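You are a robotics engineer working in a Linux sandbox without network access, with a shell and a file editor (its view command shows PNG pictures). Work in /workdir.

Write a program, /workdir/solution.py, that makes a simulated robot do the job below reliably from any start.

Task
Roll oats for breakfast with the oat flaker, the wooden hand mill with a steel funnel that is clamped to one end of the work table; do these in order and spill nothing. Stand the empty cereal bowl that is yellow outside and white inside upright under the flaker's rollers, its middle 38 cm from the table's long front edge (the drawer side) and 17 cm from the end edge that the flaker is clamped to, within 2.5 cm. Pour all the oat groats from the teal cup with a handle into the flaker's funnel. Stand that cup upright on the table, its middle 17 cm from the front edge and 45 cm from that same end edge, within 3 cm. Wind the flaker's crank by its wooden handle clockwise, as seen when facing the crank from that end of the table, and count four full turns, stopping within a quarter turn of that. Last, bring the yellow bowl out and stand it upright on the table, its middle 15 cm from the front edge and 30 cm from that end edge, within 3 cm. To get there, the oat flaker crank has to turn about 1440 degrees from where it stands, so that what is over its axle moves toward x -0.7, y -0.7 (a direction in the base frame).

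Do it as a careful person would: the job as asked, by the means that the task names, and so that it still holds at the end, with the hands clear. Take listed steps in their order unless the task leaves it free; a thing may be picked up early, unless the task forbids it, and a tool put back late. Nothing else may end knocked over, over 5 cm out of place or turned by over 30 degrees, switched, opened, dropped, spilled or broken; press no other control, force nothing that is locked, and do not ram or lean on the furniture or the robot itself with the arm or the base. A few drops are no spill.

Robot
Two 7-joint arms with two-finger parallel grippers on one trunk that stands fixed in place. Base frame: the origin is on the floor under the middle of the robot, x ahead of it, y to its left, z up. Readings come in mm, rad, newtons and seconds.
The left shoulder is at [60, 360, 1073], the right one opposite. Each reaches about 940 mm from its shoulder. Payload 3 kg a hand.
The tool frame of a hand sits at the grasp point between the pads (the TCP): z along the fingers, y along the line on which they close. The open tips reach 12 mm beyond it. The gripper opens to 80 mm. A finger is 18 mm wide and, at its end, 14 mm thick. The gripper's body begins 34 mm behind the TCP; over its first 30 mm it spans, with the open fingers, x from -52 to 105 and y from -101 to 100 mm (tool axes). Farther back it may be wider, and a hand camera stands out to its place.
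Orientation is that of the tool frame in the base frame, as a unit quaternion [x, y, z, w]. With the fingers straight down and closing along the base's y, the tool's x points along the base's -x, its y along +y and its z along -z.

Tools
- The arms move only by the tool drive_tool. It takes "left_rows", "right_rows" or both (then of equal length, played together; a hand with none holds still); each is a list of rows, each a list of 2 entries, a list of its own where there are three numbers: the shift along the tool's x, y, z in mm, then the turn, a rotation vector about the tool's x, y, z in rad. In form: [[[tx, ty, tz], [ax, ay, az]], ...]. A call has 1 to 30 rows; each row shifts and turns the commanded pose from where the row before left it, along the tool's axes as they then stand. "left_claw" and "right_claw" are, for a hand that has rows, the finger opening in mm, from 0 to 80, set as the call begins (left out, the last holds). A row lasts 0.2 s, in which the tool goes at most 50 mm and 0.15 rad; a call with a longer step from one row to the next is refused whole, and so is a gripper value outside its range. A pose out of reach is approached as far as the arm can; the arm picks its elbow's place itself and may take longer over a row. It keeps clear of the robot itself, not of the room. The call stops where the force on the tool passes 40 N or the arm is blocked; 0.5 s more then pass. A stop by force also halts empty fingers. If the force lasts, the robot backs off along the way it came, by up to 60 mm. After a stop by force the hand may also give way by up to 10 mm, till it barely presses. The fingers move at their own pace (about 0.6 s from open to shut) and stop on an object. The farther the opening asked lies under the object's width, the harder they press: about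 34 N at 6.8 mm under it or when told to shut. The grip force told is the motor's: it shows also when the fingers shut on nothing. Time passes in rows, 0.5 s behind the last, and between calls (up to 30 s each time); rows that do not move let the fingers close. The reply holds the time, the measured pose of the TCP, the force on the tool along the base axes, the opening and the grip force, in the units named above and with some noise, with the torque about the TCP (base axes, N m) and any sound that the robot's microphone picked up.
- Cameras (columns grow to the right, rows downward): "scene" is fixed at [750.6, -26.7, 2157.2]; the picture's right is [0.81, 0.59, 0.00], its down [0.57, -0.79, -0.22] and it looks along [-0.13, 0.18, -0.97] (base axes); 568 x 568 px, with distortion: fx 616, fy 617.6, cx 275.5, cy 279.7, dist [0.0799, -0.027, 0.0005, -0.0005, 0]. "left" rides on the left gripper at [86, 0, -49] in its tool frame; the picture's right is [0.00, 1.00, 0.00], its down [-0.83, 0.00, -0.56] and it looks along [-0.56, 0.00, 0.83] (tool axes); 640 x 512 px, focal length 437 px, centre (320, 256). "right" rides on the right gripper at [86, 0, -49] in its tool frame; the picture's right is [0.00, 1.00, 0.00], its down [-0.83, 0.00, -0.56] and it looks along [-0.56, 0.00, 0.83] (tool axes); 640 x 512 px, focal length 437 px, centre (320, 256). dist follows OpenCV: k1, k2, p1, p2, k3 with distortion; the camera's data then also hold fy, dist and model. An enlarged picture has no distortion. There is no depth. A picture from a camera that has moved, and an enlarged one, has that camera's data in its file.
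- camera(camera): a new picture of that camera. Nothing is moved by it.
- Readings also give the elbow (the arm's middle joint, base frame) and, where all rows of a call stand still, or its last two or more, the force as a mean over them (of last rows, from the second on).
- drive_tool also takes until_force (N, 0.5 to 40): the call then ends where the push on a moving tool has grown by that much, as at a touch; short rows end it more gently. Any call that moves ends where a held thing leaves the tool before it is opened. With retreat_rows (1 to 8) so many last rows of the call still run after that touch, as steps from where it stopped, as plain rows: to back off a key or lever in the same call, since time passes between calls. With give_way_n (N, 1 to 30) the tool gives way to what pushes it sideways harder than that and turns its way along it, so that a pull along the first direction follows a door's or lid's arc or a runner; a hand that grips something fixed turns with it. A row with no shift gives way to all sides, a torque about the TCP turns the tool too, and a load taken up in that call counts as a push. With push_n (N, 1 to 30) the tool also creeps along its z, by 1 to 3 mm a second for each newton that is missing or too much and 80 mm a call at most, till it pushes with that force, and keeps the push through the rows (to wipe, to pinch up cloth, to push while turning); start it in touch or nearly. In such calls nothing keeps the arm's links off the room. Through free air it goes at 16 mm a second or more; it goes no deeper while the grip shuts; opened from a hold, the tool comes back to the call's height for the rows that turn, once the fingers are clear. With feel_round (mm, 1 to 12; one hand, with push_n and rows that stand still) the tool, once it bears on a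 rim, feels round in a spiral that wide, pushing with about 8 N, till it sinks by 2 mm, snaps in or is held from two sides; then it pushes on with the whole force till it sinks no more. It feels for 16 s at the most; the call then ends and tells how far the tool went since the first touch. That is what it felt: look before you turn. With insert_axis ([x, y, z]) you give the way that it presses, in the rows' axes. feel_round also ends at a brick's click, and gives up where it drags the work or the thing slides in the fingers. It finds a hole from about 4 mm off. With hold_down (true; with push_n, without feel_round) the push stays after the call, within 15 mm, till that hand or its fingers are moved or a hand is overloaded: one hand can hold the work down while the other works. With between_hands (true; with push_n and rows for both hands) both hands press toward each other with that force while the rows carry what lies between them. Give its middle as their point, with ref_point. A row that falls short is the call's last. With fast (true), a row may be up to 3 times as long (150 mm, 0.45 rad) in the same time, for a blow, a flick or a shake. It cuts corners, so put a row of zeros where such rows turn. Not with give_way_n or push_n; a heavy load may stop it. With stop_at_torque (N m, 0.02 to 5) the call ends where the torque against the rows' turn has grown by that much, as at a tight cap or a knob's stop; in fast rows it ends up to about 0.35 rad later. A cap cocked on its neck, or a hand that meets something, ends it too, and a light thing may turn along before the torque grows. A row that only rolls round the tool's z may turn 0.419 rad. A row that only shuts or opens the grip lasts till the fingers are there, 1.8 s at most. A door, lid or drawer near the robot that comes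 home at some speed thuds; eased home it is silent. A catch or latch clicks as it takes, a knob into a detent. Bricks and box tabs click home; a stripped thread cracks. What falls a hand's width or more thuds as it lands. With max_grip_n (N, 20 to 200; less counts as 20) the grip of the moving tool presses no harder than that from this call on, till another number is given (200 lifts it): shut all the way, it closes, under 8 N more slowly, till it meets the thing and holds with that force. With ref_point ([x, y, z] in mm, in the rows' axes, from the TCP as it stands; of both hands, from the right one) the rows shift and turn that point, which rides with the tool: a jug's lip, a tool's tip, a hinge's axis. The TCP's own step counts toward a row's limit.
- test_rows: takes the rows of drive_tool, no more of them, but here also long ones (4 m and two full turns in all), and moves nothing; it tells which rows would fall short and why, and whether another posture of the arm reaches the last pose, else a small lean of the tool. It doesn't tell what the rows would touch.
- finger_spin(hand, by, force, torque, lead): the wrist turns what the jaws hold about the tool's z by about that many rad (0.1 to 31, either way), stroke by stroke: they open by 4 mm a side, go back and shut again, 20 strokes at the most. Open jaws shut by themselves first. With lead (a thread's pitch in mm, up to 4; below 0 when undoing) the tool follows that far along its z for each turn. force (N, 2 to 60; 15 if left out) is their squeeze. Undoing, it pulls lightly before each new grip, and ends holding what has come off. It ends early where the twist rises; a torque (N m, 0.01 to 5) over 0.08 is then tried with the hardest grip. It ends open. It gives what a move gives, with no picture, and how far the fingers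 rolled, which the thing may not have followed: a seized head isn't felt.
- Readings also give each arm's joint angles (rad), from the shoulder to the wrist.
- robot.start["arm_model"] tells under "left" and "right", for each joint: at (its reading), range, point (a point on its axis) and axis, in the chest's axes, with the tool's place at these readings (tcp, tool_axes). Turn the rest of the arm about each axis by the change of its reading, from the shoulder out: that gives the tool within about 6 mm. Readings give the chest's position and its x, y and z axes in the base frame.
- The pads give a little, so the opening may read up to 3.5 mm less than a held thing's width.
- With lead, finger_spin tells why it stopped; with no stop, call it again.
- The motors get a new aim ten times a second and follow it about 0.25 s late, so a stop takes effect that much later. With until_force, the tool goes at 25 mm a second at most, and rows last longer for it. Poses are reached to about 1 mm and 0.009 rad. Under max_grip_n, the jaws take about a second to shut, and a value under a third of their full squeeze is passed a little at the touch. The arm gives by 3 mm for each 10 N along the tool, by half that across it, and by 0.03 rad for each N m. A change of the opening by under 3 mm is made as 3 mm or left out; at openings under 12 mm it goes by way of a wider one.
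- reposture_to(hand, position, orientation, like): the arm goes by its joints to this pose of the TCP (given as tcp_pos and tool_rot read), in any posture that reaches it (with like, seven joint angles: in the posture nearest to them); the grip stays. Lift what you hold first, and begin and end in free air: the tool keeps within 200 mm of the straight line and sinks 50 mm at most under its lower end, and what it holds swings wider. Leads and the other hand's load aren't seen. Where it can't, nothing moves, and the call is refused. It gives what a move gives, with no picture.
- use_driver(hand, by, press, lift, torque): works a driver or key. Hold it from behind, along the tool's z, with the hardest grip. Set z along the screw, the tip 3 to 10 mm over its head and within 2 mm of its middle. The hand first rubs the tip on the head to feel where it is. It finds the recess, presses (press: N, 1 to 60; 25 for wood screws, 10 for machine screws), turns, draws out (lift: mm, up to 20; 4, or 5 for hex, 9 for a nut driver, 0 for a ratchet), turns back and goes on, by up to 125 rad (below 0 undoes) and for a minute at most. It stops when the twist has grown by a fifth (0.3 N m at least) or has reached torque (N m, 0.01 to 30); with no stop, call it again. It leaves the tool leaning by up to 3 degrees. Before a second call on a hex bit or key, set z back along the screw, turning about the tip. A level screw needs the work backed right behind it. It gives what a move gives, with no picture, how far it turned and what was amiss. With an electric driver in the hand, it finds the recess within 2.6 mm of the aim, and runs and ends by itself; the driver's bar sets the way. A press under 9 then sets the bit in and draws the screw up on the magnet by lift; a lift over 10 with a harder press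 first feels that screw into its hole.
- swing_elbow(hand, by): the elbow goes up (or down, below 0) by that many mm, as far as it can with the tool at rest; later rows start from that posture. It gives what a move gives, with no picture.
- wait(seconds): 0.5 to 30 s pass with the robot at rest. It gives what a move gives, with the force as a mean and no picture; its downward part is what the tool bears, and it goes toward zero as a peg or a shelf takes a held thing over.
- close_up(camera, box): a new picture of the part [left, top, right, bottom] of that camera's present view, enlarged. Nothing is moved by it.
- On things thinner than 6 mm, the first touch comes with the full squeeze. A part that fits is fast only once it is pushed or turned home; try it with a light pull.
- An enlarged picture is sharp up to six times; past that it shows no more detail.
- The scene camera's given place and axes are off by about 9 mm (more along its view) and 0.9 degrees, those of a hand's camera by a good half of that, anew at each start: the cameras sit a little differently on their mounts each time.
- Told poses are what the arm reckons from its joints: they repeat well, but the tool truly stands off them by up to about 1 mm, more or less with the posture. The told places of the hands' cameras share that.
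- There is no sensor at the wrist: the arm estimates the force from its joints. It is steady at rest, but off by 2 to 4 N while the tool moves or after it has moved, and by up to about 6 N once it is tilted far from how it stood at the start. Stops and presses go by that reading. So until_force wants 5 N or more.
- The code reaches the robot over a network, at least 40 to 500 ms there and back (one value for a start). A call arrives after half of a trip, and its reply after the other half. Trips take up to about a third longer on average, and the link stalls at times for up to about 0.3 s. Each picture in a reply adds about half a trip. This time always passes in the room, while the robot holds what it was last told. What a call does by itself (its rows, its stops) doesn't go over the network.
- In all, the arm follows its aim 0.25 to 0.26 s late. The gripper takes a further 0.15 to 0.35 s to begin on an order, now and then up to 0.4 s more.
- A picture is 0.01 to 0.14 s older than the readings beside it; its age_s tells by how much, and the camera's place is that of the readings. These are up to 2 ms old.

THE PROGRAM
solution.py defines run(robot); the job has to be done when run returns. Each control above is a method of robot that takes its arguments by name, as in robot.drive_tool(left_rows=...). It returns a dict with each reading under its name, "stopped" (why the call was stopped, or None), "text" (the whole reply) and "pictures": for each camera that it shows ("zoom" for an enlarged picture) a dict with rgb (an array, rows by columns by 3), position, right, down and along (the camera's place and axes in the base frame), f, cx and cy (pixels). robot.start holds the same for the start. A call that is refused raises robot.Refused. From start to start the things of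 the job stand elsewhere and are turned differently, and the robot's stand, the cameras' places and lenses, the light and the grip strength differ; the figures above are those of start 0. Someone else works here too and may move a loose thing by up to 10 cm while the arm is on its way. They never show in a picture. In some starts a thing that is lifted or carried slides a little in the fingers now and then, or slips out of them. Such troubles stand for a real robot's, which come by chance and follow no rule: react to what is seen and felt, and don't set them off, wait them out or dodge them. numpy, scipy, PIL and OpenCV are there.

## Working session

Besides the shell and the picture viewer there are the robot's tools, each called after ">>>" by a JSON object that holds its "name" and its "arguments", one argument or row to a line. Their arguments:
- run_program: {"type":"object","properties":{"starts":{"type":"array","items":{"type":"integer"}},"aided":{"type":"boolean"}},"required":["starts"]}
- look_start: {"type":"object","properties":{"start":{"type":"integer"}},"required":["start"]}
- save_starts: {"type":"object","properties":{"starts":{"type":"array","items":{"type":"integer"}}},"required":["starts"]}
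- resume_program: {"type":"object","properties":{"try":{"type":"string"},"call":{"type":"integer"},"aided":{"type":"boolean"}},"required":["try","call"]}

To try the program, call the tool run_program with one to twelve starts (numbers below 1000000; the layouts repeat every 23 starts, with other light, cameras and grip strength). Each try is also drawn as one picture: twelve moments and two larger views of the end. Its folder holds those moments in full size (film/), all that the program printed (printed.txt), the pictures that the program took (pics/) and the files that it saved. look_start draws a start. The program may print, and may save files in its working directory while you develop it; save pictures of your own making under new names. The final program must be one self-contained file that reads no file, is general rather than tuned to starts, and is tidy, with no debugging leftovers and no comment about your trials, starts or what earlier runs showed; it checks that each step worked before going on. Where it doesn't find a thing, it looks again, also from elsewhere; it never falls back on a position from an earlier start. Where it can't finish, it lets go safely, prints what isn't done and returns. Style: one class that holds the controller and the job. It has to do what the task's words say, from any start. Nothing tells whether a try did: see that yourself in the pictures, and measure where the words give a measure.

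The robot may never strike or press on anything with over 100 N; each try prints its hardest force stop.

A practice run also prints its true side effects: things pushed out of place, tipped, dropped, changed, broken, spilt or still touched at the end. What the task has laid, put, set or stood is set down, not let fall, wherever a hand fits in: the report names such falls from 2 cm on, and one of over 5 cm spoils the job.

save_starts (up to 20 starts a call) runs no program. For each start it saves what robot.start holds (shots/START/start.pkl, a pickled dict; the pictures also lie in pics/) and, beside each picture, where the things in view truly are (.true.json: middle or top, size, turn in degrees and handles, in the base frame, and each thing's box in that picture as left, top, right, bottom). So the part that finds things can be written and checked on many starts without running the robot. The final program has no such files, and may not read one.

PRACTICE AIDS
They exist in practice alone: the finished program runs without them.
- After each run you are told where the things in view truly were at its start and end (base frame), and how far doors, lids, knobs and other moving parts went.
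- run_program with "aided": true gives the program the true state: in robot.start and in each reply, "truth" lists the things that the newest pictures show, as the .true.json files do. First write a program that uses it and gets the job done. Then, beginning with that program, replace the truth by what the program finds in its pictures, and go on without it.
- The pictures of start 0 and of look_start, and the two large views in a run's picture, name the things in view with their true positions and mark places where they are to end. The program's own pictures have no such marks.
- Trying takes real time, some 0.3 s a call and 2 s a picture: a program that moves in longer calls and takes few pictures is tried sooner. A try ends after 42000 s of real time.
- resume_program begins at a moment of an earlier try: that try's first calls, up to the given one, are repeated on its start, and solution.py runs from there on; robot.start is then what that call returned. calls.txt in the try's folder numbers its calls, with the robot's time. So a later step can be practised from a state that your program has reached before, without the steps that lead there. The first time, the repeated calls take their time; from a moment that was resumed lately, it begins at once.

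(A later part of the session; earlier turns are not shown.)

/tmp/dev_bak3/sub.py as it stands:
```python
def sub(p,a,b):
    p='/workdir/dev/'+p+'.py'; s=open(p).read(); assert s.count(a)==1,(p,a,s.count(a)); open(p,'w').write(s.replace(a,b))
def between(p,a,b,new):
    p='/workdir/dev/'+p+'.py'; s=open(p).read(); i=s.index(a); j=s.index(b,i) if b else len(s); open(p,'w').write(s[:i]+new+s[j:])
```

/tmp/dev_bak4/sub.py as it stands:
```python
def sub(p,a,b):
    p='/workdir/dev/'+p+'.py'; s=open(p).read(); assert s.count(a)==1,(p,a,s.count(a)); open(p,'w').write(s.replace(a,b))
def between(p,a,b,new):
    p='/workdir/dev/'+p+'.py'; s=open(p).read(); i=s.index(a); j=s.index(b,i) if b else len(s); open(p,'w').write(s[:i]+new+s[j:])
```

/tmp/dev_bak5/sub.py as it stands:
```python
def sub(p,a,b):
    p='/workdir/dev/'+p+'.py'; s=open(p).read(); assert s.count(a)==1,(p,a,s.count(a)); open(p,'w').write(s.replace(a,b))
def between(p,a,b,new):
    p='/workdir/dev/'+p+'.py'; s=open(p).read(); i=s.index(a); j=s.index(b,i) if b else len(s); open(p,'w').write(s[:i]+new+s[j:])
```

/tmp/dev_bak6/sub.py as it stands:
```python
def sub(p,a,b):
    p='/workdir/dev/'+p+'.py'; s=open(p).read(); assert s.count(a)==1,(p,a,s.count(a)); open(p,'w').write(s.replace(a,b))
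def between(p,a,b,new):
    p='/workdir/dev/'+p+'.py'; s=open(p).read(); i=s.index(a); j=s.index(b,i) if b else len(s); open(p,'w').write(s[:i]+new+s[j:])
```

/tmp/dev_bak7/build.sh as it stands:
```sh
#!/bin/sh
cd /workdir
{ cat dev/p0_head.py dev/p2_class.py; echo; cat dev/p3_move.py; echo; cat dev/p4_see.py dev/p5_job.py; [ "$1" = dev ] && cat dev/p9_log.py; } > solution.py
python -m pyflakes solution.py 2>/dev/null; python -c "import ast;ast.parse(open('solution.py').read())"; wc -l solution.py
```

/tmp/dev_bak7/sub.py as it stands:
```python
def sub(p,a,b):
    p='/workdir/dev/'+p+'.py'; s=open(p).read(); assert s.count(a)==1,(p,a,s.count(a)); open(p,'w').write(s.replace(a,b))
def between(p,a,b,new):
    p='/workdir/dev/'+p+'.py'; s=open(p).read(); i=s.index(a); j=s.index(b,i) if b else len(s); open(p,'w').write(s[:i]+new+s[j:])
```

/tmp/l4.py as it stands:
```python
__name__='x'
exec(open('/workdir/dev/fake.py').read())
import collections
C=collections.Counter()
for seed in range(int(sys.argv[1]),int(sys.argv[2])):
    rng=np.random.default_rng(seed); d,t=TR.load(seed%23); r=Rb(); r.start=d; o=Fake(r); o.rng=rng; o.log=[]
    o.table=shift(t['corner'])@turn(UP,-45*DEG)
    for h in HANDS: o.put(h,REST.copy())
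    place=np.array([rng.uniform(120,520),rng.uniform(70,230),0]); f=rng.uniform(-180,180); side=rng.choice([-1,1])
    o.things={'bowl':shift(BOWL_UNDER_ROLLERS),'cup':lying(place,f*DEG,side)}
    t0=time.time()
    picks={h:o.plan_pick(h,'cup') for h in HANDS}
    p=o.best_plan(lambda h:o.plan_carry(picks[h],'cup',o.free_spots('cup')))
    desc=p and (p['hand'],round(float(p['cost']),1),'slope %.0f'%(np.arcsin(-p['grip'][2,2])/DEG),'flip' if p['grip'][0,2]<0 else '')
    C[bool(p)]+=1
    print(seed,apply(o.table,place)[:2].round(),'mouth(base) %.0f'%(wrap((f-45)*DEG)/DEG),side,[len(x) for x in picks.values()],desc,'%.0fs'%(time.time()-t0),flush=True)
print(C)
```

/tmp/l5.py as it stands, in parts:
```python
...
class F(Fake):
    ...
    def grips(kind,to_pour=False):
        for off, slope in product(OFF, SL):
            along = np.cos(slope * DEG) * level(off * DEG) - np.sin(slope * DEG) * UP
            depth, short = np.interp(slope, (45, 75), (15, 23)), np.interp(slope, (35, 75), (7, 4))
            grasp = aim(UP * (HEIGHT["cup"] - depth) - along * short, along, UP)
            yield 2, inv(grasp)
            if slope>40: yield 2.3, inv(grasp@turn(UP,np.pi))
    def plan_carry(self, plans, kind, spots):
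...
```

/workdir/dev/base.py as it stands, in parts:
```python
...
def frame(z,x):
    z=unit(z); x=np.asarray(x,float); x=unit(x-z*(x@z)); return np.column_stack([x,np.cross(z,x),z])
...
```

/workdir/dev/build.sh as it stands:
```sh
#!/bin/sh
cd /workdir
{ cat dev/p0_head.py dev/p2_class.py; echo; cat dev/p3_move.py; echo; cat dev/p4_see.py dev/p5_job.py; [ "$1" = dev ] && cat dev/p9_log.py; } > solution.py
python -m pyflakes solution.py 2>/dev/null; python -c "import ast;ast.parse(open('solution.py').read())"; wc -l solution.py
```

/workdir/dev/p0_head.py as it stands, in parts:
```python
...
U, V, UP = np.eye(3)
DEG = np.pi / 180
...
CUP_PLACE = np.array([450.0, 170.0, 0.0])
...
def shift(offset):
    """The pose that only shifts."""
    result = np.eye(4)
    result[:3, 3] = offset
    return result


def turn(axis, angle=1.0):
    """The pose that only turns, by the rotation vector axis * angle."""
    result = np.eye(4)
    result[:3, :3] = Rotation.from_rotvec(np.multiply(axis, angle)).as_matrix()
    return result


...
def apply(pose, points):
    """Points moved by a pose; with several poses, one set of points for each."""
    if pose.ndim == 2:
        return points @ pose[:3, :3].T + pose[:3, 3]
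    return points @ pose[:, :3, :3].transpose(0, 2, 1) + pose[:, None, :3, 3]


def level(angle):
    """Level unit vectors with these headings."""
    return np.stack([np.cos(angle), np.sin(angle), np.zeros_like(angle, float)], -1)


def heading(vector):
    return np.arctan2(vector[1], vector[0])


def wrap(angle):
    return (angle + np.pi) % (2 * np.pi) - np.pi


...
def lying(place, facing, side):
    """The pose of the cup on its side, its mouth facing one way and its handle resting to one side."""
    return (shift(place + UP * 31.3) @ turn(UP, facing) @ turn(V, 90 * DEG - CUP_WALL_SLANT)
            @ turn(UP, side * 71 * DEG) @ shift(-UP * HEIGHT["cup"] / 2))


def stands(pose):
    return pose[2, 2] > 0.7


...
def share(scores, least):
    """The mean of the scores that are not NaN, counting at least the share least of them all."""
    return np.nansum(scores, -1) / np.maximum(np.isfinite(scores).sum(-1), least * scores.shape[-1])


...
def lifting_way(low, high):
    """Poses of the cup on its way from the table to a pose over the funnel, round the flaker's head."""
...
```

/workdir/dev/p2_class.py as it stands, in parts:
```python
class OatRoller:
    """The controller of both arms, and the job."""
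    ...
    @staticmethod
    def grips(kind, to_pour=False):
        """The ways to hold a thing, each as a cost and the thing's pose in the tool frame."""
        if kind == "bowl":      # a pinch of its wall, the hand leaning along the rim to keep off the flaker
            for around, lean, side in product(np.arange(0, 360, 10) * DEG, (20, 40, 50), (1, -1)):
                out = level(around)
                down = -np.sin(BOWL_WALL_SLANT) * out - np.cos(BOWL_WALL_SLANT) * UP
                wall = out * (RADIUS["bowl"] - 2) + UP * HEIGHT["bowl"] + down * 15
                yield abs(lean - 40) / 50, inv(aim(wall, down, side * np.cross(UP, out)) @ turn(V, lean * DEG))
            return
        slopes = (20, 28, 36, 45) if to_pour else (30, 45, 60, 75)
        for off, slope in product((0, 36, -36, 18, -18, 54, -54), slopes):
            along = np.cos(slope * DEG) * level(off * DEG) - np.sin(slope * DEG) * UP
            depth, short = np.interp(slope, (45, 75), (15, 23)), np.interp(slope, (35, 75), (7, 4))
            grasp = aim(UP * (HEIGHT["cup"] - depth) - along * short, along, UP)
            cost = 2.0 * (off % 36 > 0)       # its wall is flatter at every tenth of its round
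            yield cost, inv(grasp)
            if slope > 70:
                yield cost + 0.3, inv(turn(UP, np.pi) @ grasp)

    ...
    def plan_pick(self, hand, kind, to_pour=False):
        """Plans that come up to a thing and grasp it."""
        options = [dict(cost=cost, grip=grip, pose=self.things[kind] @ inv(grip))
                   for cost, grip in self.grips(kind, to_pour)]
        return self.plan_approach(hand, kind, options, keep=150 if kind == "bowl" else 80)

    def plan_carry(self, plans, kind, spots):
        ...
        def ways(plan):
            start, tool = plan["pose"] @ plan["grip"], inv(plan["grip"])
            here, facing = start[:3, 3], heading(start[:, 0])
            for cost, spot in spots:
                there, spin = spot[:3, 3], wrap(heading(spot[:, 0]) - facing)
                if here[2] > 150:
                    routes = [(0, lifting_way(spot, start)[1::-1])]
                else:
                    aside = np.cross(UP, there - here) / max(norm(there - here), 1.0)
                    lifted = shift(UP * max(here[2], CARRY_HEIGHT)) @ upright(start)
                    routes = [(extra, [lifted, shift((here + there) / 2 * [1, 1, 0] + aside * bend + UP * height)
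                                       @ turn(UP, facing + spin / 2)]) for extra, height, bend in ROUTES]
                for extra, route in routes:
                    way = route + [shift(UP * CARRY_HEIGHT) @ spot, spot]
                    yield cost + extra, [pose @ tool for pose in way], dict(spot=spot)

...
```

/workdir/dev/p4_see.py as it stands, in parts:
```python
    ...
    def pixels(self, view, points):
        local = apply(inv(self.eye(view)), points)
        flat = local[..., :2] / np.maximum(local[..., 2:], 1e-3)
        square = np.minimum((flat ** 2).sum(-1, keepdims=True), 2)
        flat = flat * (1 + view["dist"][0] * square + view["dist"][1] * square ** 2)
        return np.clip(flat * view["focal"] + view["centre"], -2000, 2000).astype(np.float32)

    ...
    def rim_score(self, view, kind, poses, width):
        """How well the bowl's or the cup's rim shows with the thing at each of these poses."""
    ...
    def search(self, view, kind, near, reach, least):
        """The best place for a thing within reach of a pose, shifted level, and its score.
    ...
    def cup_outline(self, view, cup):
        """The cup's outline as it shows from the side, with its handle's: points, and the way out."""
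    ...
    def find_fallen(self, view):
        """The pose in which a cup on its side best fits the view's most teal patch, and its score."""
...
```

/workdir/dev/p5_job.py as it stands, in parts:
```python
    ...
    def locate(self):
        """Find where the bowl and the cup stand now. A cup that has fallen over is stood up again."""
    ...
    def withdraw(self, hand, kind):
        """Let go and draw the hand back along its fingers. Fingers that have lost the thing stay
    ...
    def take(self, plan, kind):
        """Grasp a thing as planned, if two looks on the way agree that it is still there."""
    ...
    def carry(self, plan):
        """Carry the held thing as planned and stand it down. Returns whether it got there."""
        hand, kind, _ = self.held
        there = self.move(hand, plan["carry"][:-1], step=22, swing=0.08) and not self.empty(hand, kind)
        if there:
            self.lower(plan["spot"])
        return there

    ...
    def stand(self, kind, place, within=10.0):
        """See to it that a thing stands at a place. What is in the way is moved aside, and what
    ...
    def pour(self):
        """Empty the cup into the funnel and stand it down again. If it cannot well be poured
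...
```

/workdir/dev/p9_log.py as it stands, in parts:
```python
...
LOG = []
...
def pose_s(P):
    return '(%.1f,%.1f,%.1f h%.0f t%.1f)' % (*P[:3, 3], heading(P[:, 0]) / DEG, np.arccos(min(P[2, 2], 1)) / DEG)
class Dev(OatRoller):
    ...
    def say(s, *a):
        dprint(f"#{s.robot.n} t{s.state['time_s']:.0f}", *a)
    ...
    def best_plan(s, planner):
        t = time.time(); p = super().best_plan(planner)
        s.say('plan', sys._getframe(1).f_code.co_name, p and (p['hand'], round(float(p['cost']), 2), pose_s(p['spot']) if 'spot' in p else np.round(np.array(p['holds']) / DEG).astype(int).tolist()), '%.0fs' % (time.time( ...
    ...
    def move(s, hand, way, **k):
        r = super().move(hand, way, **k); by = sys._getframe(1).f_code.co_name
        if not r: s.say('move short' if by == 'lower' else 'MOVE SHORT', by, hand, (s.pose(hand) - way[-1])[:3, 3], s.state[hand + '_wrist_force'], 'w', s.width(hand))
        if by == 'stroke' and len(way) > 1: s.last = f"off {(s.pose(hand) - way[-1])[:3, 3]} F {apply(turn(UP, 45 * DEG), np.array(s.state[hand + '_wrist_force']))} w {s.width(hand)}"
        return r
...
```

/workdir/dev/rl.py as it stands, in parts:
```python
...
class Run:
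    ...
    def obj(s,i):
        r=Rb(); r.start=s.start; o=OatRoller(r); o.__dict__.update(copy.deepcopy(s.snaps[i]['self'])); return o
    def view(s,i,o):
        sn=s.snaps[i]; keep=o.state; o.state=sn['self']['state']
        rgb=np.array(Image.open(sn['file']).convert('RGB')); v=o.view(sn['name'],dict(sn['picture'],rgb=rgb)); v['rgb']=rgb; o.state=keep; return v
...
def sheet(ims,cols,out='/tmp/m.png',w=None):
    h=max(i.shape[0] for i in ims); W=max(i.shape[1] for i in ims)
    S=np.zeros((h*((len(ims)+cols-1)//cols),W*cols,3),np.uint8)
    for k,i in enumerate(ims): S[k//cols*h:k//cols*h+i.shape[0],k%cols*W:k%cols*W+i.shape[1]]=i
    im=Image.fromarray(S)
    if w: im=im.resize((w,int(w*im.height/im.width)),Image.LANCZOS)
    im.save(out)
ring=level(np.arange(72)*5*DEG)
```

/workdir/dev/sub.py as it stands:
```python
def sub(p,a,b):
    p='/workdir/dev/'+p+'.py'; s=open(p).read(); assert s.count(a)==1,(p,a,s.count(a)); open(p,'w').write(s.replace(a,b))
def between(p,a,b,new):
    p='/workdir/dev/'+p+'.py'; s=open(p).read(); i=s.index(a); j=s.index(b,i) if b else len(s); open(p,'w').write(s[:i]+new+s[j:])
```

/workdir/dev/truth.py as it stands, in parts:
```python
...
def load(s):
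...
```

```bash
cd /workdir; cat > /tmp/e.py <<'E'
exec(open('dev/sub.py').read())
sub('p2_class','''    def grips(kind, to_pour=False):
        """The ways to hold a thing, each as a cost and the thing's pose in the tool frame."""''','''    def grips(kind, to_tilt=False):
        """The ways to hold a thing, each as a cost and the thing's pose in the tool frame."""''')
sub('p2_class','''(20, 28, 36, 45) if to_pour else''','''(20, 28, 36, 45) if to_tilt else''')
sub('p2_class','''self.grips(kind, to_pour)]''','''self.grips(kind, to_pour or not stands(self.things[kind]))]''')
sub('p2_class','''                    routes = [(0, lifting_way(spot, start)[1::-1])]
''','''                    routes = [(0, lifting_way(spot, start)[1::-1])]
                elif not stands(start):         # its mouth comes up first, so that what is in it stays there
                    raised = turn(np.cross(start[:3, 2], UP), 25 * DEG) @ shift(-here) @ start
                    routes = [(0, [shift(here * [1, 1, 0] + UP * 60) @ raised])]
''')
sub('p5_job','''plan["carry"][:-1], step=22, swing=0.08)''','''plan["carry"][:-1], step=12, swing=0.06)''')
E
python /tmp/e.py; export OMP_NUM_THREADS=1; python /tmp/l4.py 0 25 > /tmp/o1.txt & python /tmp/l4.py 25 50 > /tmp/o2.txt; wait; cat /tmp/o1.txt /tmp/o2.txt; cat dev/mkresume.py
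```

```text
0 [ 755. -128.] mouth(base) 150 -1 [10, 13] ('right', 3.0, 'slope 20', '') 1s
1 [ 620. -122.] mouth(base) -173 1 [14, 9] ('right', 3.1, 'slope 20', '') 1s
2 [ 547. -125.] mouth(base) 68 -1 [6, 12] ('right', 3.7, 'slope 28', '') 0s
3 [ 419. -153.] mouth(base) 63 1 [2, 1] ('right', 4.9, 'slope 20', '') 0s
4 [ 904. -364.] mouth(base) 126 1 [0, 0] None 0s
5 [ 687. -292.] mouth(base) -39 1 [9, 0] ('right', 4.2, 'slope 28', '') 0s
6 [ 700. -269.] mouth(base) -92 1 [13, 0] ('right', 3.1, 'slope 36', '') 1s
7 [ 646. -160.] mouth(base) 54 1 [1, 0] ('right', 6.6, 'slope 20', '') 0s
8 [572. -65.] mouth(base) -110 1 [15, 3] ('right', 3.1, 'slope 20', '') 1s
9 [ 646. -298.] mouth(base) -8 1 [9, 0] ('right', 3.3, 'slope 28', '') 0s
10 [ 874. -402.] mouth(base) 73 1 [0, 0] None 0s
11 [ 532. -135.] mouth(base) -8 1 [9, 0] ('right', 3.2, 'slope 36', '') 0s
12 [687. -48.] mouth(base) -157 -1 [11, 9] ('right', 3.0, 'slope 20', '') 1s
13 [ 709. -232.] mouth(base) 67 1 [0, 0] None 0s
14 [ 785. -138.] mouth(base) 28 -1 [0, 0] None 0s
15 [ 585. -259.] mouth(base) -101 -1 [12, 0] ('right', 3.0, 'slope 20', '') 1s
16 [ 648. -126.] mouth(base) 169 1 [10, 9] ('right', 3.0, 'slope 20', '') 1s
17 [ 625. -305.] mouth(base) -24 1 [9, 0] ('right', 3.2, 'slope 36', '') 0s
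18 [703. -46.] mouth(base) -124 -1 [12, 0] ('right', 3.1, 'slope 36', '') 1s
19 [732. -99.] mouth(base) -126 1 [15, 9] ('right', 3.0, 'slope 28', '') 1s
20 [640. -41.] mouth(base) 179 -1 [9, 9] ('right', 3.0, 'slope 20', '') 1s
21 [ 728. -237.] mouth(base) 31 -1 [0, 0] None 0s
22 [ 565. -237.] mouth(base) 167 -1 [11, 9] ('right', 3.1, 'slope 20', '') 1s
23 [ 814. -102.] mouth(base) -179 1 [12, 11] ('right', 3.4, 'slope 36', '') 0s
24 [ 507. -132.] mouth(base) -18 -1 [9, 4] ('right', 3.0, 'slope 28', '') 1s
Counter({True: 20, False: 5})
25 [ 484. -130.] mouth(base) -147 1 [18, 6] ('right', 3.3, 'slope 20', '') 1s
26 [ 533. -268.] mouth(base) 159 -1 [11, 9] ('right', 3.6, 'slope 20', '') 1s
27 [ 813. -317.] mouth(base) 179 1 [14, 0] ('right', 3.1, 'slope 28', '') 1s
28 [ 709. -296.] mouth(base) 51 1 [0, 0] None 0s
29 [ 580. -112.] mouth(base) -38 1 [9, 0] ('right', 3.1, 'slope 36', '') 1s
30 [ 483. -103.] mouth(base) 168 1 [14, 10] ('right', 3.0, 'slope 20', '') 1s
31 [ 631. -332.] mouth(base) 17 -1 [9, 0] ('right', 3.1, 'slope 28', '') 1s
32 [478. -65.] mouth(base) -89 -1 [15, 1] ('right', 3.0, 'slope 20', '') 1s
33 [ 770. -217.] mouth(base) 102 -1 [7, 4] ('right', 3.3, 'slope 20', '') 0s
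34 [539. -58.] mouth(base) -138 -1 [17, 9] ('right', 3.0, 'slope 20', '') 1s
35 [ 656. -128.] mouth(base) 112 -1 [4, 16] ('right', 3.4, 'slope 20', '') 0s
36 [464. -90.] mouth(base) 97 1 [2, 0] ('right', 5.9, 'slope 20', '') 0s
37 [783. -68.] mouth(base) 160 1 [9, 16] ('right', 4.3, 'slope 36', '') 1s
38 [ 462. -265.] mouth(base) 34 -1 [10, 2] ('right', 3.2, 'slope 36', '') 1s
39 [642. -95.] mouth(base) -176 -1 [9, 9] ('right', 3.0, 'slope 20', '') 1s
40 [ 653. -212.] mouth(base) 114 -1 [1, 18] ('left', 4.0, 'slope 36', '') 1s
41 [ 866. -197.] mouth(base) -180 -1 [17, 0] ('right', 3.3, 'slope 36', '') 0s
42 [ 777. -254.] mouth(base) 84 -1 [4, 0] ('right', 3.3, 'slope 20', '') 0s
43 [ 698. -194.] mouth(base) 142 -1 [8, 14] ('right', 3.0, 'slope 20', '') 0s
44 [503. -90.] mouth(base) -79 -1 [13, 1] ('right', 3.0, 'slope 28', '') 1s
45 [ 661. -258.] mouth(base) 50 1 [1, 0] ('right', 6.7, 'slope 20', '') 0s
46 [ 810. -226.] mouth(base) -127 -1 [20, 0] ('right', 3.1, 'slope 36', '') 1s
47 [ 663. -209.] mouth(base) -58 -1 [5, 0] ('right', 5.7, 'slope 36', '') 0s
48 [ 616. -127.] mouth(base) -40 -1 [10, 0] ('right', 3.0, 'slope 28', '') 1s
49 [ 538. -191.] mouth(base) -84 1 [16, 2] ('right', 3.3, 'slope 36', '') 1s
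Counter({True: 24, False: 1})
# usage: mkresume.py RUN CALL body.py  -> solution.py that restores the state of that moment and runs body(o)
import sys,os,base64
which,call,body=sys.argv[1],int(sys.argv[2]),open(sys.argv[3]).read()
exec(open('/workdir/dev/rl.py').read())
R=Run(which); i=max(k for k,s in enumerate(R.snaps) if s['n']<=call); d=copy.deepcopy(R.snaps[i]['self'])
for n,name,k,rep in R.log:
    if n<=call: d['state'].update({a:b for a,b in rep.items() if a!='truth'})
blob=base64.b64encode(pickle.dumps((R.start,d,R.T))).decode()
os.system('sh /workdir/dev/build.sh dev')
open('/workdir/solution.py','a').write(f'''
import base64
{body}
def run(robot):
    start,d,T=pickle.loads(base64.b64decode({blob!r}))
    R=Proxy(robot); R.start=start; R.T=T; o=Dev(R); o.__dict__.update(d)
    for h in HANDS: o.command[h]=o.read_pose(h)
    try: body(o)
    except Exception: print(traceback.format_exc())
    print('\\n'.join(LOG))
''')
```

```bash
cd /workdir; cat > /tmp/body.py <<'E'
def body(o):
    o.held=None
    o.pour(); o.stand('cup',CUP_PLACE)
E
OMP_NUM_THREADS=1 python dev/mkresume.py 038_start2021 70 /tmp/body.py; sed -n 64,72p runs/038_start2021/calls.txt | cut -c1-150
```

```text
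1608 solution.py
64 125.0 s camera
65 127.1 s drive_tool
66 129.0 s drive_tool
67 130.8 s reposture_to
68 133.4 s reposture_to
69 136.0 s reposture_to
70 136.2 s camera
71 140.6 s reposture_to
72 140.7 s camera
```

>>> {"name": "resume_program", "arguments": {
  "try": "038_start2021",
  "call": 70,
  "aided": true
}}

```text
start 2021: the program ran to its end; ended at 297 s after 74 calls; force stops 0; side effects: none; picture: runs/039_start2021/film.png
truly, at the start (base frame, mm): cereal bowl middle [611.0, -58.0, 930.0], turned 139.0 degrees; work table top [1329.0, -368.0, 900.0], turned -45.0 degrees; groat scoop middle [835.0, -275.0, 935.0], turned -135.0 degrees; oat flaker hopper middle [714.0, 247.0, 1171.0], turned -135.0 degrees; oat flaker crank middle [616.0, 344.0, 1014.0], turned to 0.0 degrees (shut 0.0, open 360.0)
truly, at the end (base frame, mm): cereal bowl middle [756.0, 183.0, 930.0], turned 113.0 degrees; work table top [1329.0, -368.0, 900.0], turned -45.0 degrees; groat scoop middle [825.0, -168.0, 935.0], turned -159.0 degrees; oat flaker hopper middle [714.0, 247.0, 1171.0], turned -135.0 degrees; oat flaker crank middle [616.0, 344.0, 1014.0], turned to 0.0 degrees (shut 0.0, open 360.0)
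truly, parts that move: oat flaker crank turns from 0 (shut) to 360 (open) degrees: 0 at the start, 0 to 0 on the way, 0 at the end; left work table drawer slides from 0 (shut) to 429 (open) mm: 0 at the start, 0 to 0 on the way, 0 at the end
  3.  -1.6]
#25 t180 grasp right cup True 70.2 41.8 [-2.6, -1.9, 1.2]
#27 t181 held cup lifted w70.2 (454.7,116.9,63.4 h47 t84.9)  TRUE [444.4 158.9  60. ] h47 t85 ERR [ 1.7  2.3 -1.4]
#29 t188 held cup carried w70.1 (300.6,195.3,35.4 h90 t0.1)  TRUE [301.6 218.3  70. ] h94 t0 ERR [-0.4  3.6  0.1]
#29 t188 lower w70.1
   #30 t191.6 drive_tool stopped in row 15 (right hand): the force on the tool changed by as much as was asked; the commanded pose now lies on the row's line, as far along as the tool got
#30 t192 move short lower right [ 0.6  0.3 20.8] [-1.8, -0.8, -3.6] w 70.2
#30 t192 release z0.8 
#33 t195 sight right cup True 0.97 (302.9,194.9,0.0 h96 t0.0)  TRUE [301.6 218.3  35. ] h94 t0 ERR [-0.5  3.  -0.3]
#36 t200 sight scene bowl True 0.77 (157.5,384.0,0.0 h0 t0.0)  TRUE [155.2 384.4  30. ] h-22 t0 ERR [ 2.4  2.3 -0.5]
#36 t200 sight scene cup True 0.87 (301.0,195.5,0.0 h96 t0.0)  TRUE [301.6 218.3  35. ] h94 t0 ERR [-2.4  3.7 -0.3]
#36 t200 plan pour ('right', 10.8, '(445.0,161.3,0.0 h60 t0.0)') 4s
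#41 t221 sight right cup True 1.00 (304.9,194.9,0.0 h92 t0.0)  TRUE [301.6 218.3  35. ] h94 t0 ERR [ 3.1  3.2 -0.3]
#43 t223 sight right cup True 0.97 (305.9,193.4,0.0 h92 t0.0)  TRUE [301.6 218.3  35. ] h94 t0 ERR [ 4.1  1.7 -0.3]
#45 t228 grasp right cup True 70.2 42.2 [-2.8, -0.9, 0.1]
#48 t230 held cup lifted w70.2 (306.3,193.0,34.4 h92 t0.1)  TRUE [303.7 216.2  69. ] h94 t0 ERR [2.5 3.4 0.1]
#49 t230 slide 0.2 
#50 t230 held cup slide w70.2 (306.3,193.0,34.4 h92 t0.1)  TRUE [303.7 216.2  69. ] h94 t0 ERR [2.5 3.4 0.1]
#54 t246 slide 1.0 
#55 t246 held cup slide w69.8 (63.6,355.9,327.6 h122 t0.3)  TRUE [ 49.1 374.5 363. ] h125 t2 ERR [ 2.1  4.  -0.8]
#62 t265 groats 0.000
#63 t271 tip_out True
#66 t283 held cup carried w68.9 (447.0,162.0,36.0 h60 t0.3)  TRUE [453.6 185.   77. ] h64 t7 ERR [ 5.7  1.  -6.4]
#66 t283 lower w68.9
   #67 t287.2 drive_tool stopped in row 17 (right hand): the force on the tool changed by as much as was asked; the commanded pose now lies on the row's line, as far along as the tool got
#67 t287 move short lower right [ 2.7  0.6 16. ] [-2.0, -3.2, 0.0] w 68.9
#67 t287 release z-4.0 
#70 t291 sight right cup True 1.00 (444.8,161.7,0.0 h62 t0.0)  TRUE [452.2 185.   35. ] h66 t0 ERR [ 4.2  0.9 -0.3]
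#74 t297 sight scene bowl True 0.80 (157.5,384.0,0.0 h0 t0.0)  TRUE [155.2 384.4  30. ] h-22 t0 ERR [ 2.4  2.3 -0.5]
#74 t297 sight scene cup True 0.98 (441.0,163.0,0.0 h62 t0.0)  TRUE [452.2 185.   35. ] h66 t0 ERR [ 0.4  2.2 -0.3]
```

```bash
cd /workdir; head -24 runs/039_start2021/printed.txt | cut -c1-190; ls runs/039_start2021/pics | head -40
```

```text
The cup has fallen over, and groats may have been spilt.
#1 t136 sight scene bowl True 0.77 (157.5,384.0,0.0 h0 t0.0)  TRUE [155.2 384.4  30. ] h-22 t0 ERR [ 2.4  2.3 -0.5]
#1 t136 sight scene cup True 0.54 (449.7,117.3,28.2 h47 t85.0)  TRUE [443.7 158.2  25. ] h48 t85 ERR [-2.7  3.5 -1.6]
#1 t136 plan transfer ('right', 3.34, '(300.0,195.0,0.0 h90 t0.0)') 0s
#7 t148 sight right cup True 0.67 (455.7,111.3,28.2 h47 t85.0)  TRUE [443.7 158.2  25. ] h48 t85 ERR [ 3.3 -2.5 -1.6]
#9 t151 sight right cup True 0.67 (462.7,104.3,28.2 h47 t85.0)  TRUE [443.7 158.2  25. ] h48 t85 ERR [10.3 -9.5 -1.6]
#15 t160 sight scene bowl True 0.77 (157.5,384.0,0.0 h0 t0.0)  TRUE [155.2 384.4  30. ] h-22 t0 ERR [ 2.4  2.3 -0.5]
#15 t160 sight scene cup True 0.54 (462.7,104.3,28.2 h47 t85.0)  TRUE [443.7 158.2  25. ] h48 t85 ERR [10.3 -9.5 -1.6]
#15 t160 plan transfer ('right', 3.33, '(300.0,195.0,0.0 h90 t0.0)') 0s
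#21 t173 sight right cup True 0.70 (455.2,116.3,28.2 h47 t85.0)  TRUE [443.7 158.2  25. ] h48 t85 ERR [ 2.8  2.5 -1.6]
#23 t175 sight right cup True 0.66 (455.2,116.8,28.2 h47 t85.0)  TRUE [443.7 158.2  25. ] h48 t85 ERR [ 2.8  3.  -1.6]
#25 t180 grasp right cup True 70.2 41.8 [-2.6, -1.9, 1.2]
#27 t181 held cup lifted w70.2 (454.7,116.9,63.4 h47 t84.9)  TRUE [444.4 158.9  60. ] h47 t85 ERR [ 1.7  2.3 -1.4]
#29 t188 held cup carried w70.1 (300.6,195.3,35.4 h90 t0.1)  TRUE [301.6 218.3  70. ] h94 t0 ERR [-0.4  3.6  0.1]
#29 t188 lower w70.1
   #30 t191.6 drive_tool stopped in row 15 (right hand): the force on the tool changed by as much as was asked; the commanded pose now lies on the row's line, as far along as the tool got
#30 t192 move short lower right [ 0.6  0.3 20.8] [-1.8, -0.8, -3.6] w 70.2
#30 t192 release z0.8 
#33 t195 sight right cup True 0.97 (302.9,194.9,0.0 h96 t0.0)  TRUE [301.6 218.3  35. ] h94 t0 ERR [-0.5  3.  -0.3]
#36 t200 sight scene bowl True 0.77 (157.5,384.0,0.0 h0 t0.0)  TRUE [155.2 384.4  30. ] h-22 t0 ERR [ 2.4  2.3 -0.5]
#36 t200 sight scene cup True 0.87 (301.0,195.5,0.0 h96 t0.0)  TRUE [301.6 218.3  35. ] h94 t0 ERR [-2.4  3.7 -0.3]
#36 t200 plan pour ('right', 10.8, '(445.0,161.3,0.0 h60 t0.0)') 4s
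#41 t221 sight right cup True 1.00 (304.9,194.9,0.0 h92 t0.0)  TRUE [301.6 218.3  35. ] h94 t0 ERR [ 3.1  3.2 -0.3]
#43 t223 sight right cup True 0.97 (305.9,193.4,0.0 h92 t0.0)  TRUE [301.6 218.3  35. ] h94 t0 ERR [ 4.1  1.7 -0.3]
088_scene.json
088_scene.png
089_scene.json
089_scene.png
096_right.json
096_right.png
098_right.json
098_right.png
105_scene.json
105_scene.png
112_right.json
112_right.png
114_right.json
114_right.png
119_scene.json
119_scene.png
121_scene.json
121_scene.png
125_right.json
125_right.png
129_scene.json
129_scene.png
135_right.json
135_right.png
137_right.json
137_right.png
141_right.json
141_right.png
143_scene.json
143_scene.png
144_right.json
144_right.png
145_scene.json
145_scene.png
150_right.json
150_right.png
151_scene.json
151_scene.png
159_right.json
159_right.png
```

View /workdir/runs/039_start2021/film.png

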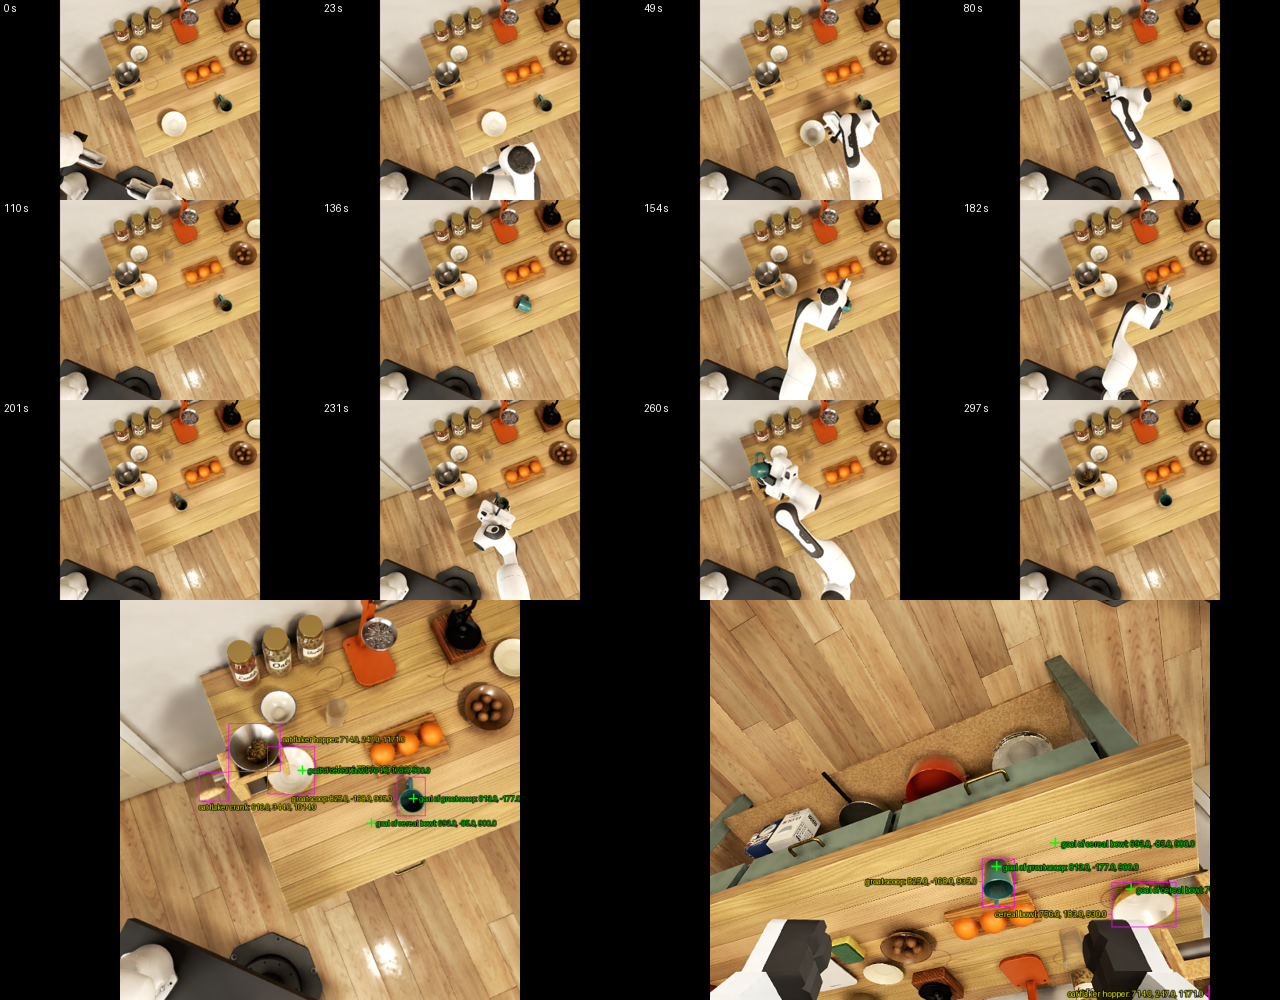

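```bash
cd /workdir; cat > /tmp/l6.py <<'E'
exec(open('/workdir/dev/rl.py').read())
R=Run('038_start2021'); i=[k for k,s in enumerate(R.snaps) if s['n']==70][0]
ims=[]
for f in('096','098','112','114'):
    o=R.obj(i); p=json.load(open(f'/workdir/runs/039_start2021/pics/{f}_right.json'))
    rgb=np.array(Image.open(f'/workdir/runs/039_start2021/pics/{f}_right.png').convert('RGB'))
    if f=='096': print(p)
    pic=dict(R.snaps[i+1]['picture']); pic.update({k:p[k] for k in('position','right','along') if k in p}); pic['rgb']=rgb
    o.state['right_width']=80
    v=o.view('right',pic); P,q=o.find_fallen(v)
    print(f,'%.2f'%q,apply(P,np.array([23.5,0,35]))-[442.7,155.2,25],'%.0f'%(heading(P[:,2])/DEG))
    im=rgb.copy()
    for a,b in o.pixels(v,o.cup_outline(v,P)[0]): cv2.circle(im,(int(a+.5),int(b+.5)),2,(255,0,0),-1)
    ims.append(im)
sheet(ims,2)
E
OMP_NUM_THREADS=1 python /tmp/l6.py
```

```text
{'position': [743.9, -34.6, 1056.4], 'right': [0.9568, -0.0186, 0.29], 'down': [-0.2319, -0.6504, 0.7233], 'along': [0.1751, -0.7593, -0.6266], 'f': 436.8, 'cx': 320.0, 'cy': 256.0, 'age_s': 0.038}
096 0.61 [ 5.3 -2.2 -1.3] 124
098 0.50 [ 56.5 -51.   -1.3] 135
112 0.62 [ 5.3 -1.2 -1.3] 124
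114 0.37 [  9.7 -71.   -1.3] -50
```

View /tmp/m.png

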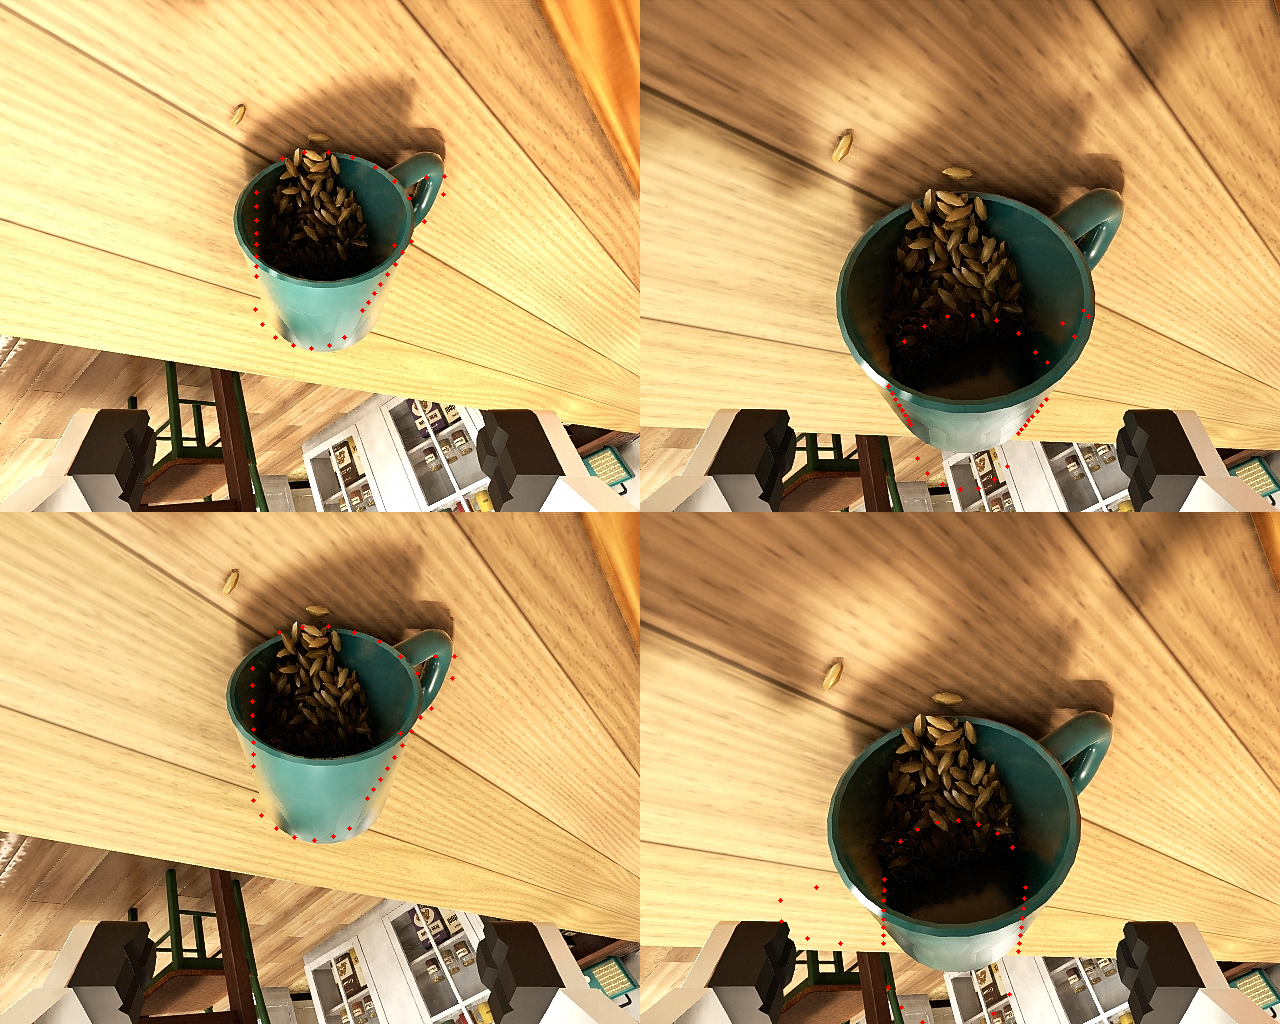

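```bash
cd /workdir; cat > /tmp/l7.py <<'E'
exec(open('/workdir/dev/rl.py').read())
np.set_printoptions(precision=2)
R=Run('038_start2021'); i=[k for k,s in enumerate(R.snaps) if s['n']==70][0]
ims=[]
for f in('096','098','112','114'):
    o=R.obj(i); p=json.load(open(f'/workdir/runs/039_start2021/pics/{f}_right.json'))
    rgb=np.array(Image.open(f'/workdir/runs/039_start2021/pics/{f}_right.png').convert('RGB'))
    pic=dict(R.snaps[i+1]['picture']); pic.update({k:p[k] for k in('position','right','along') if k in p}); pic['rgb']=rgb
    o.state['right_width']=80
    v=o.view('right',pic)
    for dz in(0,1.5,3):
        P0=lying(np.zeros(3),136*DEG,1)
        if abs(wrap(heading(P0[:,0])-47*DEG))>1: P0=lying(np.zeros(3),136*DEG,-1)
        P0=shift((np.array([442.7,155.2,0])-apply(P0,np.array([23.5,0,35])))*[1,1,0]+UP*dz)@P0
        P,q=o.search(v,'cup',P0,30,.35)
        ax=level(136*DEG); side=np.cross(UP,ax); prof=[]
        for a in range(-16,13,4):
            poses=np.array([shift(ax*a+side*s)@P0 for s in range(-8,9)])
            prof.append(share(o.rim_score(v,'cup',poses,3.0),.35).max())
        print(f,dz,'%.2f'%q,'along %.1f side %.1f'%((P-P0)[:3,3]@ax,(P-P0)[:3,3]@side),np.array(prof))
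        if dz==1.5:
            im=rgb.copy(); sc=o.rim_score(v,'cup',P[None],3.0)[0]
            for (a,b),s in zip(o.pixels(v,apply(P,UP*70+ring[::2]*34.3)),sc): cv2.circle(im,(int(a+.5),int(b+.5)),2,(0,255,0) if s>.7 else (255,0,0),-1)
            ims.append(im)
sheet(ims,2)
E
OMP_NUM_THREADS=1 python /tmp/l7.py
```

```text
096 0 0.69 along -4.6 side -1.0 [0.51 0.6  0.67 0.62 0.6  0.36 0.25 0.2 ]
096 1.5 0.70 along -1.8 side -1.7 [0.45 0.54 0.7  0.67 0.66 0.41 0.29 0.25]
096 3 0.79 along -0.4 side -2.5 [0.4  0.49 0.61 0.66 0.81 0.51 0.33 0.24]
098 0 0.64 along -12.7 side 0.9 [0.56 0.62 0.6  0.6  0.66 0.47 0.4  0.3 ]
098 1.5 0.69 along 0.3 side -3.2 [0.52 0.58 0.62 0.6  0.71 0.53 0.34 0.36]
098 3 0.79 along 1.7 side -2.5 [0.48 0.56 0.58 0.62 0.83 0.69 0.38 0.33]
112 0 0.66 along -0.4 side -3.9 [0.46 0.55 0.66 0.67 0.68 0.33 0.23 0.22]
112 1.5 0.74 along -0.4 side -3.2 [0.44 0.51 0.62 0.65 0.72 0.42 0.26 0.22]
112 3 0.84 along -0.0 side -2.8 [0.42 0.49 0.56 0.66 0.87 0.48 0.3  0.23]
114 0 0.66 along -0.1 side -4.2 [0.58 0.66 0.63 0.59 0.67 0.46 0.4  0.35]
114 1.5 0.68 along 1.0 side -3.2 [0.55 0.61 0.63 0.59 0.69 0.54 0.34 0.35]
114 3 0.77 along 2.1 side -2.9 [0.53 0.57 0.6  0.6  0.79 0.72 0.39 0.32]
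```

View /tmp/m.png

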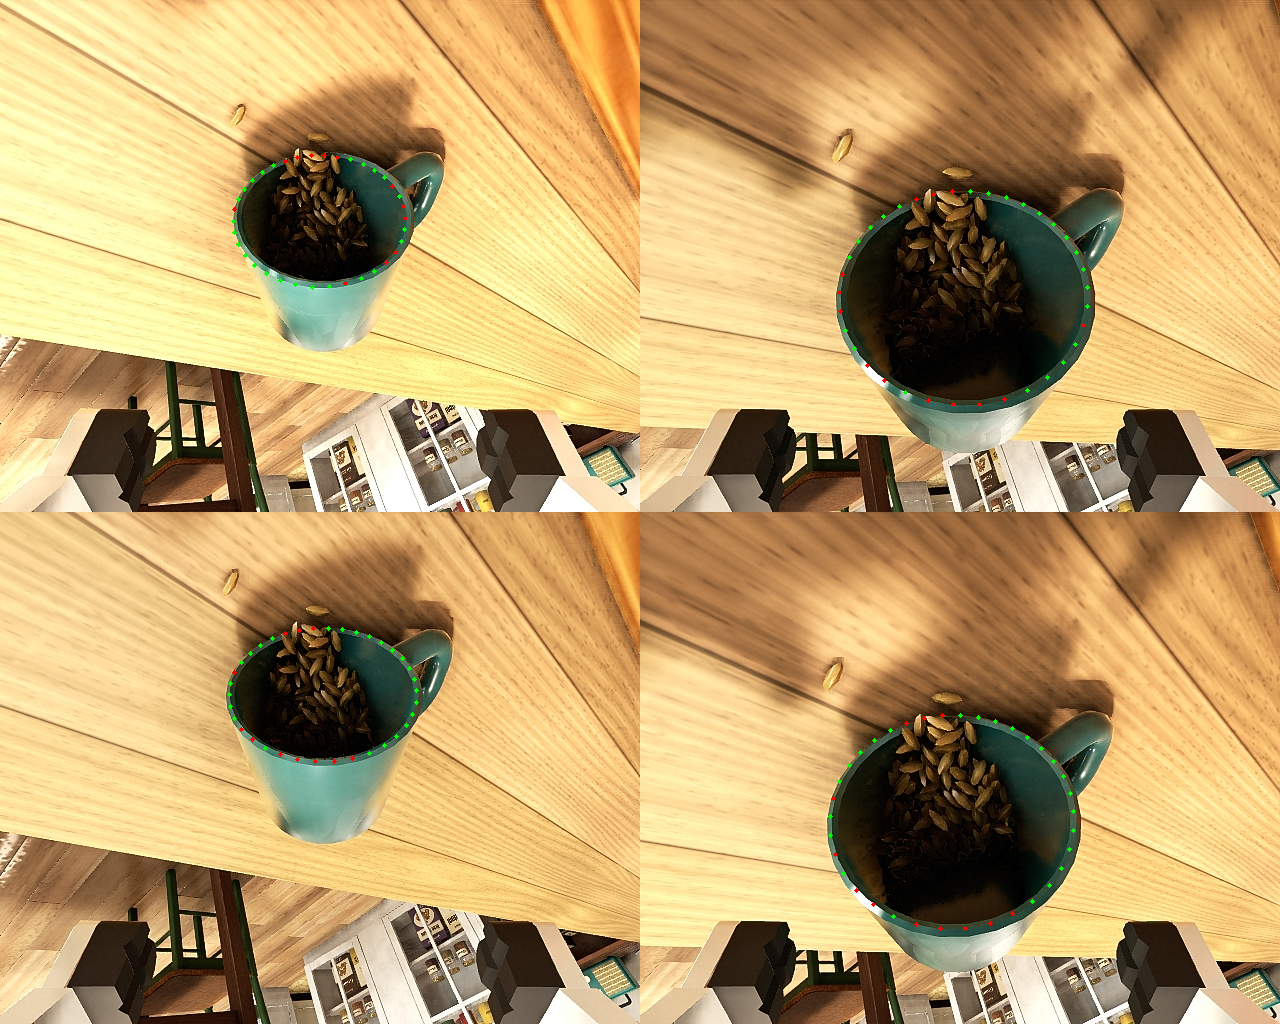

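```bash
cd /workdir; python - <<'E'
exec(open('dev/sub.py').read())
sub('p0_head','UP * 31.3)','UP * 33.3)')
E
cat > /tmp/body.py <<'E'
def body(o):
    o.held=None; rng=np.random.default_rng(SEED); done=0
    o.locate()
    for k in range(60):
        if done==5: break
        cup=o.things['cup']
        L=lying(np.array([rng.uniform(140,480),rng.uniform(90,210),0]),rng.uniform(-np.pi,np.pi),rng.choice([-1,1]))
        o.things['cup']=L
        p=OatRoller.best_plan(o,lambda h:o.plan_carry(o.plan_pick(h,'cup'),'cup',[(0,cup)]))
        o.things['cup']=cup
        if not p or p['cost']>8: continue
        h=p['hand']; g=p['grip']
        if not o.take(dict(hand=h,first=p['joints'],grip=g,approach=[cup@inv(g)]),'cup'): o.locate(); continue
        o.move(h,[x for x in p['carry'][-2::-1]]+[shift(UP*12)@L@inv(g)],step=15,swing=.08)
        o.move(h,[L@inv(g)],step=3,until_force=8)
        o.things['cup']=L; o.withdraw(h,'cup'); done+=1
        o.say('=== LAID',pose_s(L),'mouth %.0f'%(heading(L[:,2])/DEG))
        try: o.locate()
        except RuntimeError as e: o.say('=== FAILED',e); break
        o.say('=== UP')
    keep=[l[:170] for l in LOG if not any(w in l for w in('scene bowl','drive_tool stopped in','move short lower',' lower w'))]
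    open('dev.txt','w').write('\n'.join(keep)); LOG[:]=[l for l in keep if '===' in l]
E
(echo SEED=1; cat /tmp/body.py) > /tmp/b1.py; grep -n "tip_out\|plan wind" runs/038_start2064/dev.txt runs/038_start2049/dev.txt runs/038_start35/dev.txt| cut -c1-90; grep -n "sight scene cup" runs/038_start2064/dev.txt | cut -c1-80
```

```text
runs/038_start2064/dev.txt:39:#69 t136 tip_out True
runs/038_start2064/dev.txt:51:#82 t161 plan wind ('left', 4.34, [[-120, 45], [-120, 45], [
runs/038_start2049/dev.txt:41:#70 t134 tip_out True
runs/038_start2049/dev.txt:53:#83 t158 plan wind ('left', 2.74, [[-90, 45], [-90, 45], [-9
runs/038_start35/dev.txt:53:#90 t184 tip_out True
runs/038_start35/dev.txt:78:#123 t244 plan wind ('left', 2.57, [[-90, 45], [-90, 45], [-90
13:#24 t34 sight scene cup True 0.88 (393.5,115.5,0.0 h90 t0.0)  TRUE [396.3 137
26:#42 t70 sight scene cup True 0.89 (393.5,115.5,0.0 h90 t0.0)  TRUE [396.3 137
28:#43 t70 sight scene cup True 0.90 (393.5,115.5,0.0 h90 t0.0)  TRUE [396.3 137
47:#78 t155 sight scene cup True 0.99 (454.5,162.0,0.0 h122 t0.0)  TRUE [446.5 1
50:#82 t161 sight scene cup True 1.00 (454.5,162.0,0.0 h122 t0.0)  TRUE [446.5 1
79:#217 t443 sight scene cup True 1.00 (454.5,162.0,0.0 h122 t0.0)  TRUE [446.5 
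81:#218 t443 sight scene cup True 0.99 (454.5,162.0,0.0 h122 t0.0)  TRUE [446.5 
94:#236 t476 sight scene cup True 1.00 (454.5,162.0,0.0 h122 t0.0)  TRUE [446.5 
96:#237 t476 sight scene cup True 1.00 (454.0,162.0,0.0 h122 t0.0)  TRUE [446.5 
98:#238 t476 sight scene cup True 1.00 (454.5,162.0,0.0 h122 t0.0)  TRUE [446.5 
```

```bash
cd /workdir; OMP_NUM_THREADS=1 python dev/mkresume.py 038_start2064 78 /tmp/b1.py
```

```text
1608 solution.py
```

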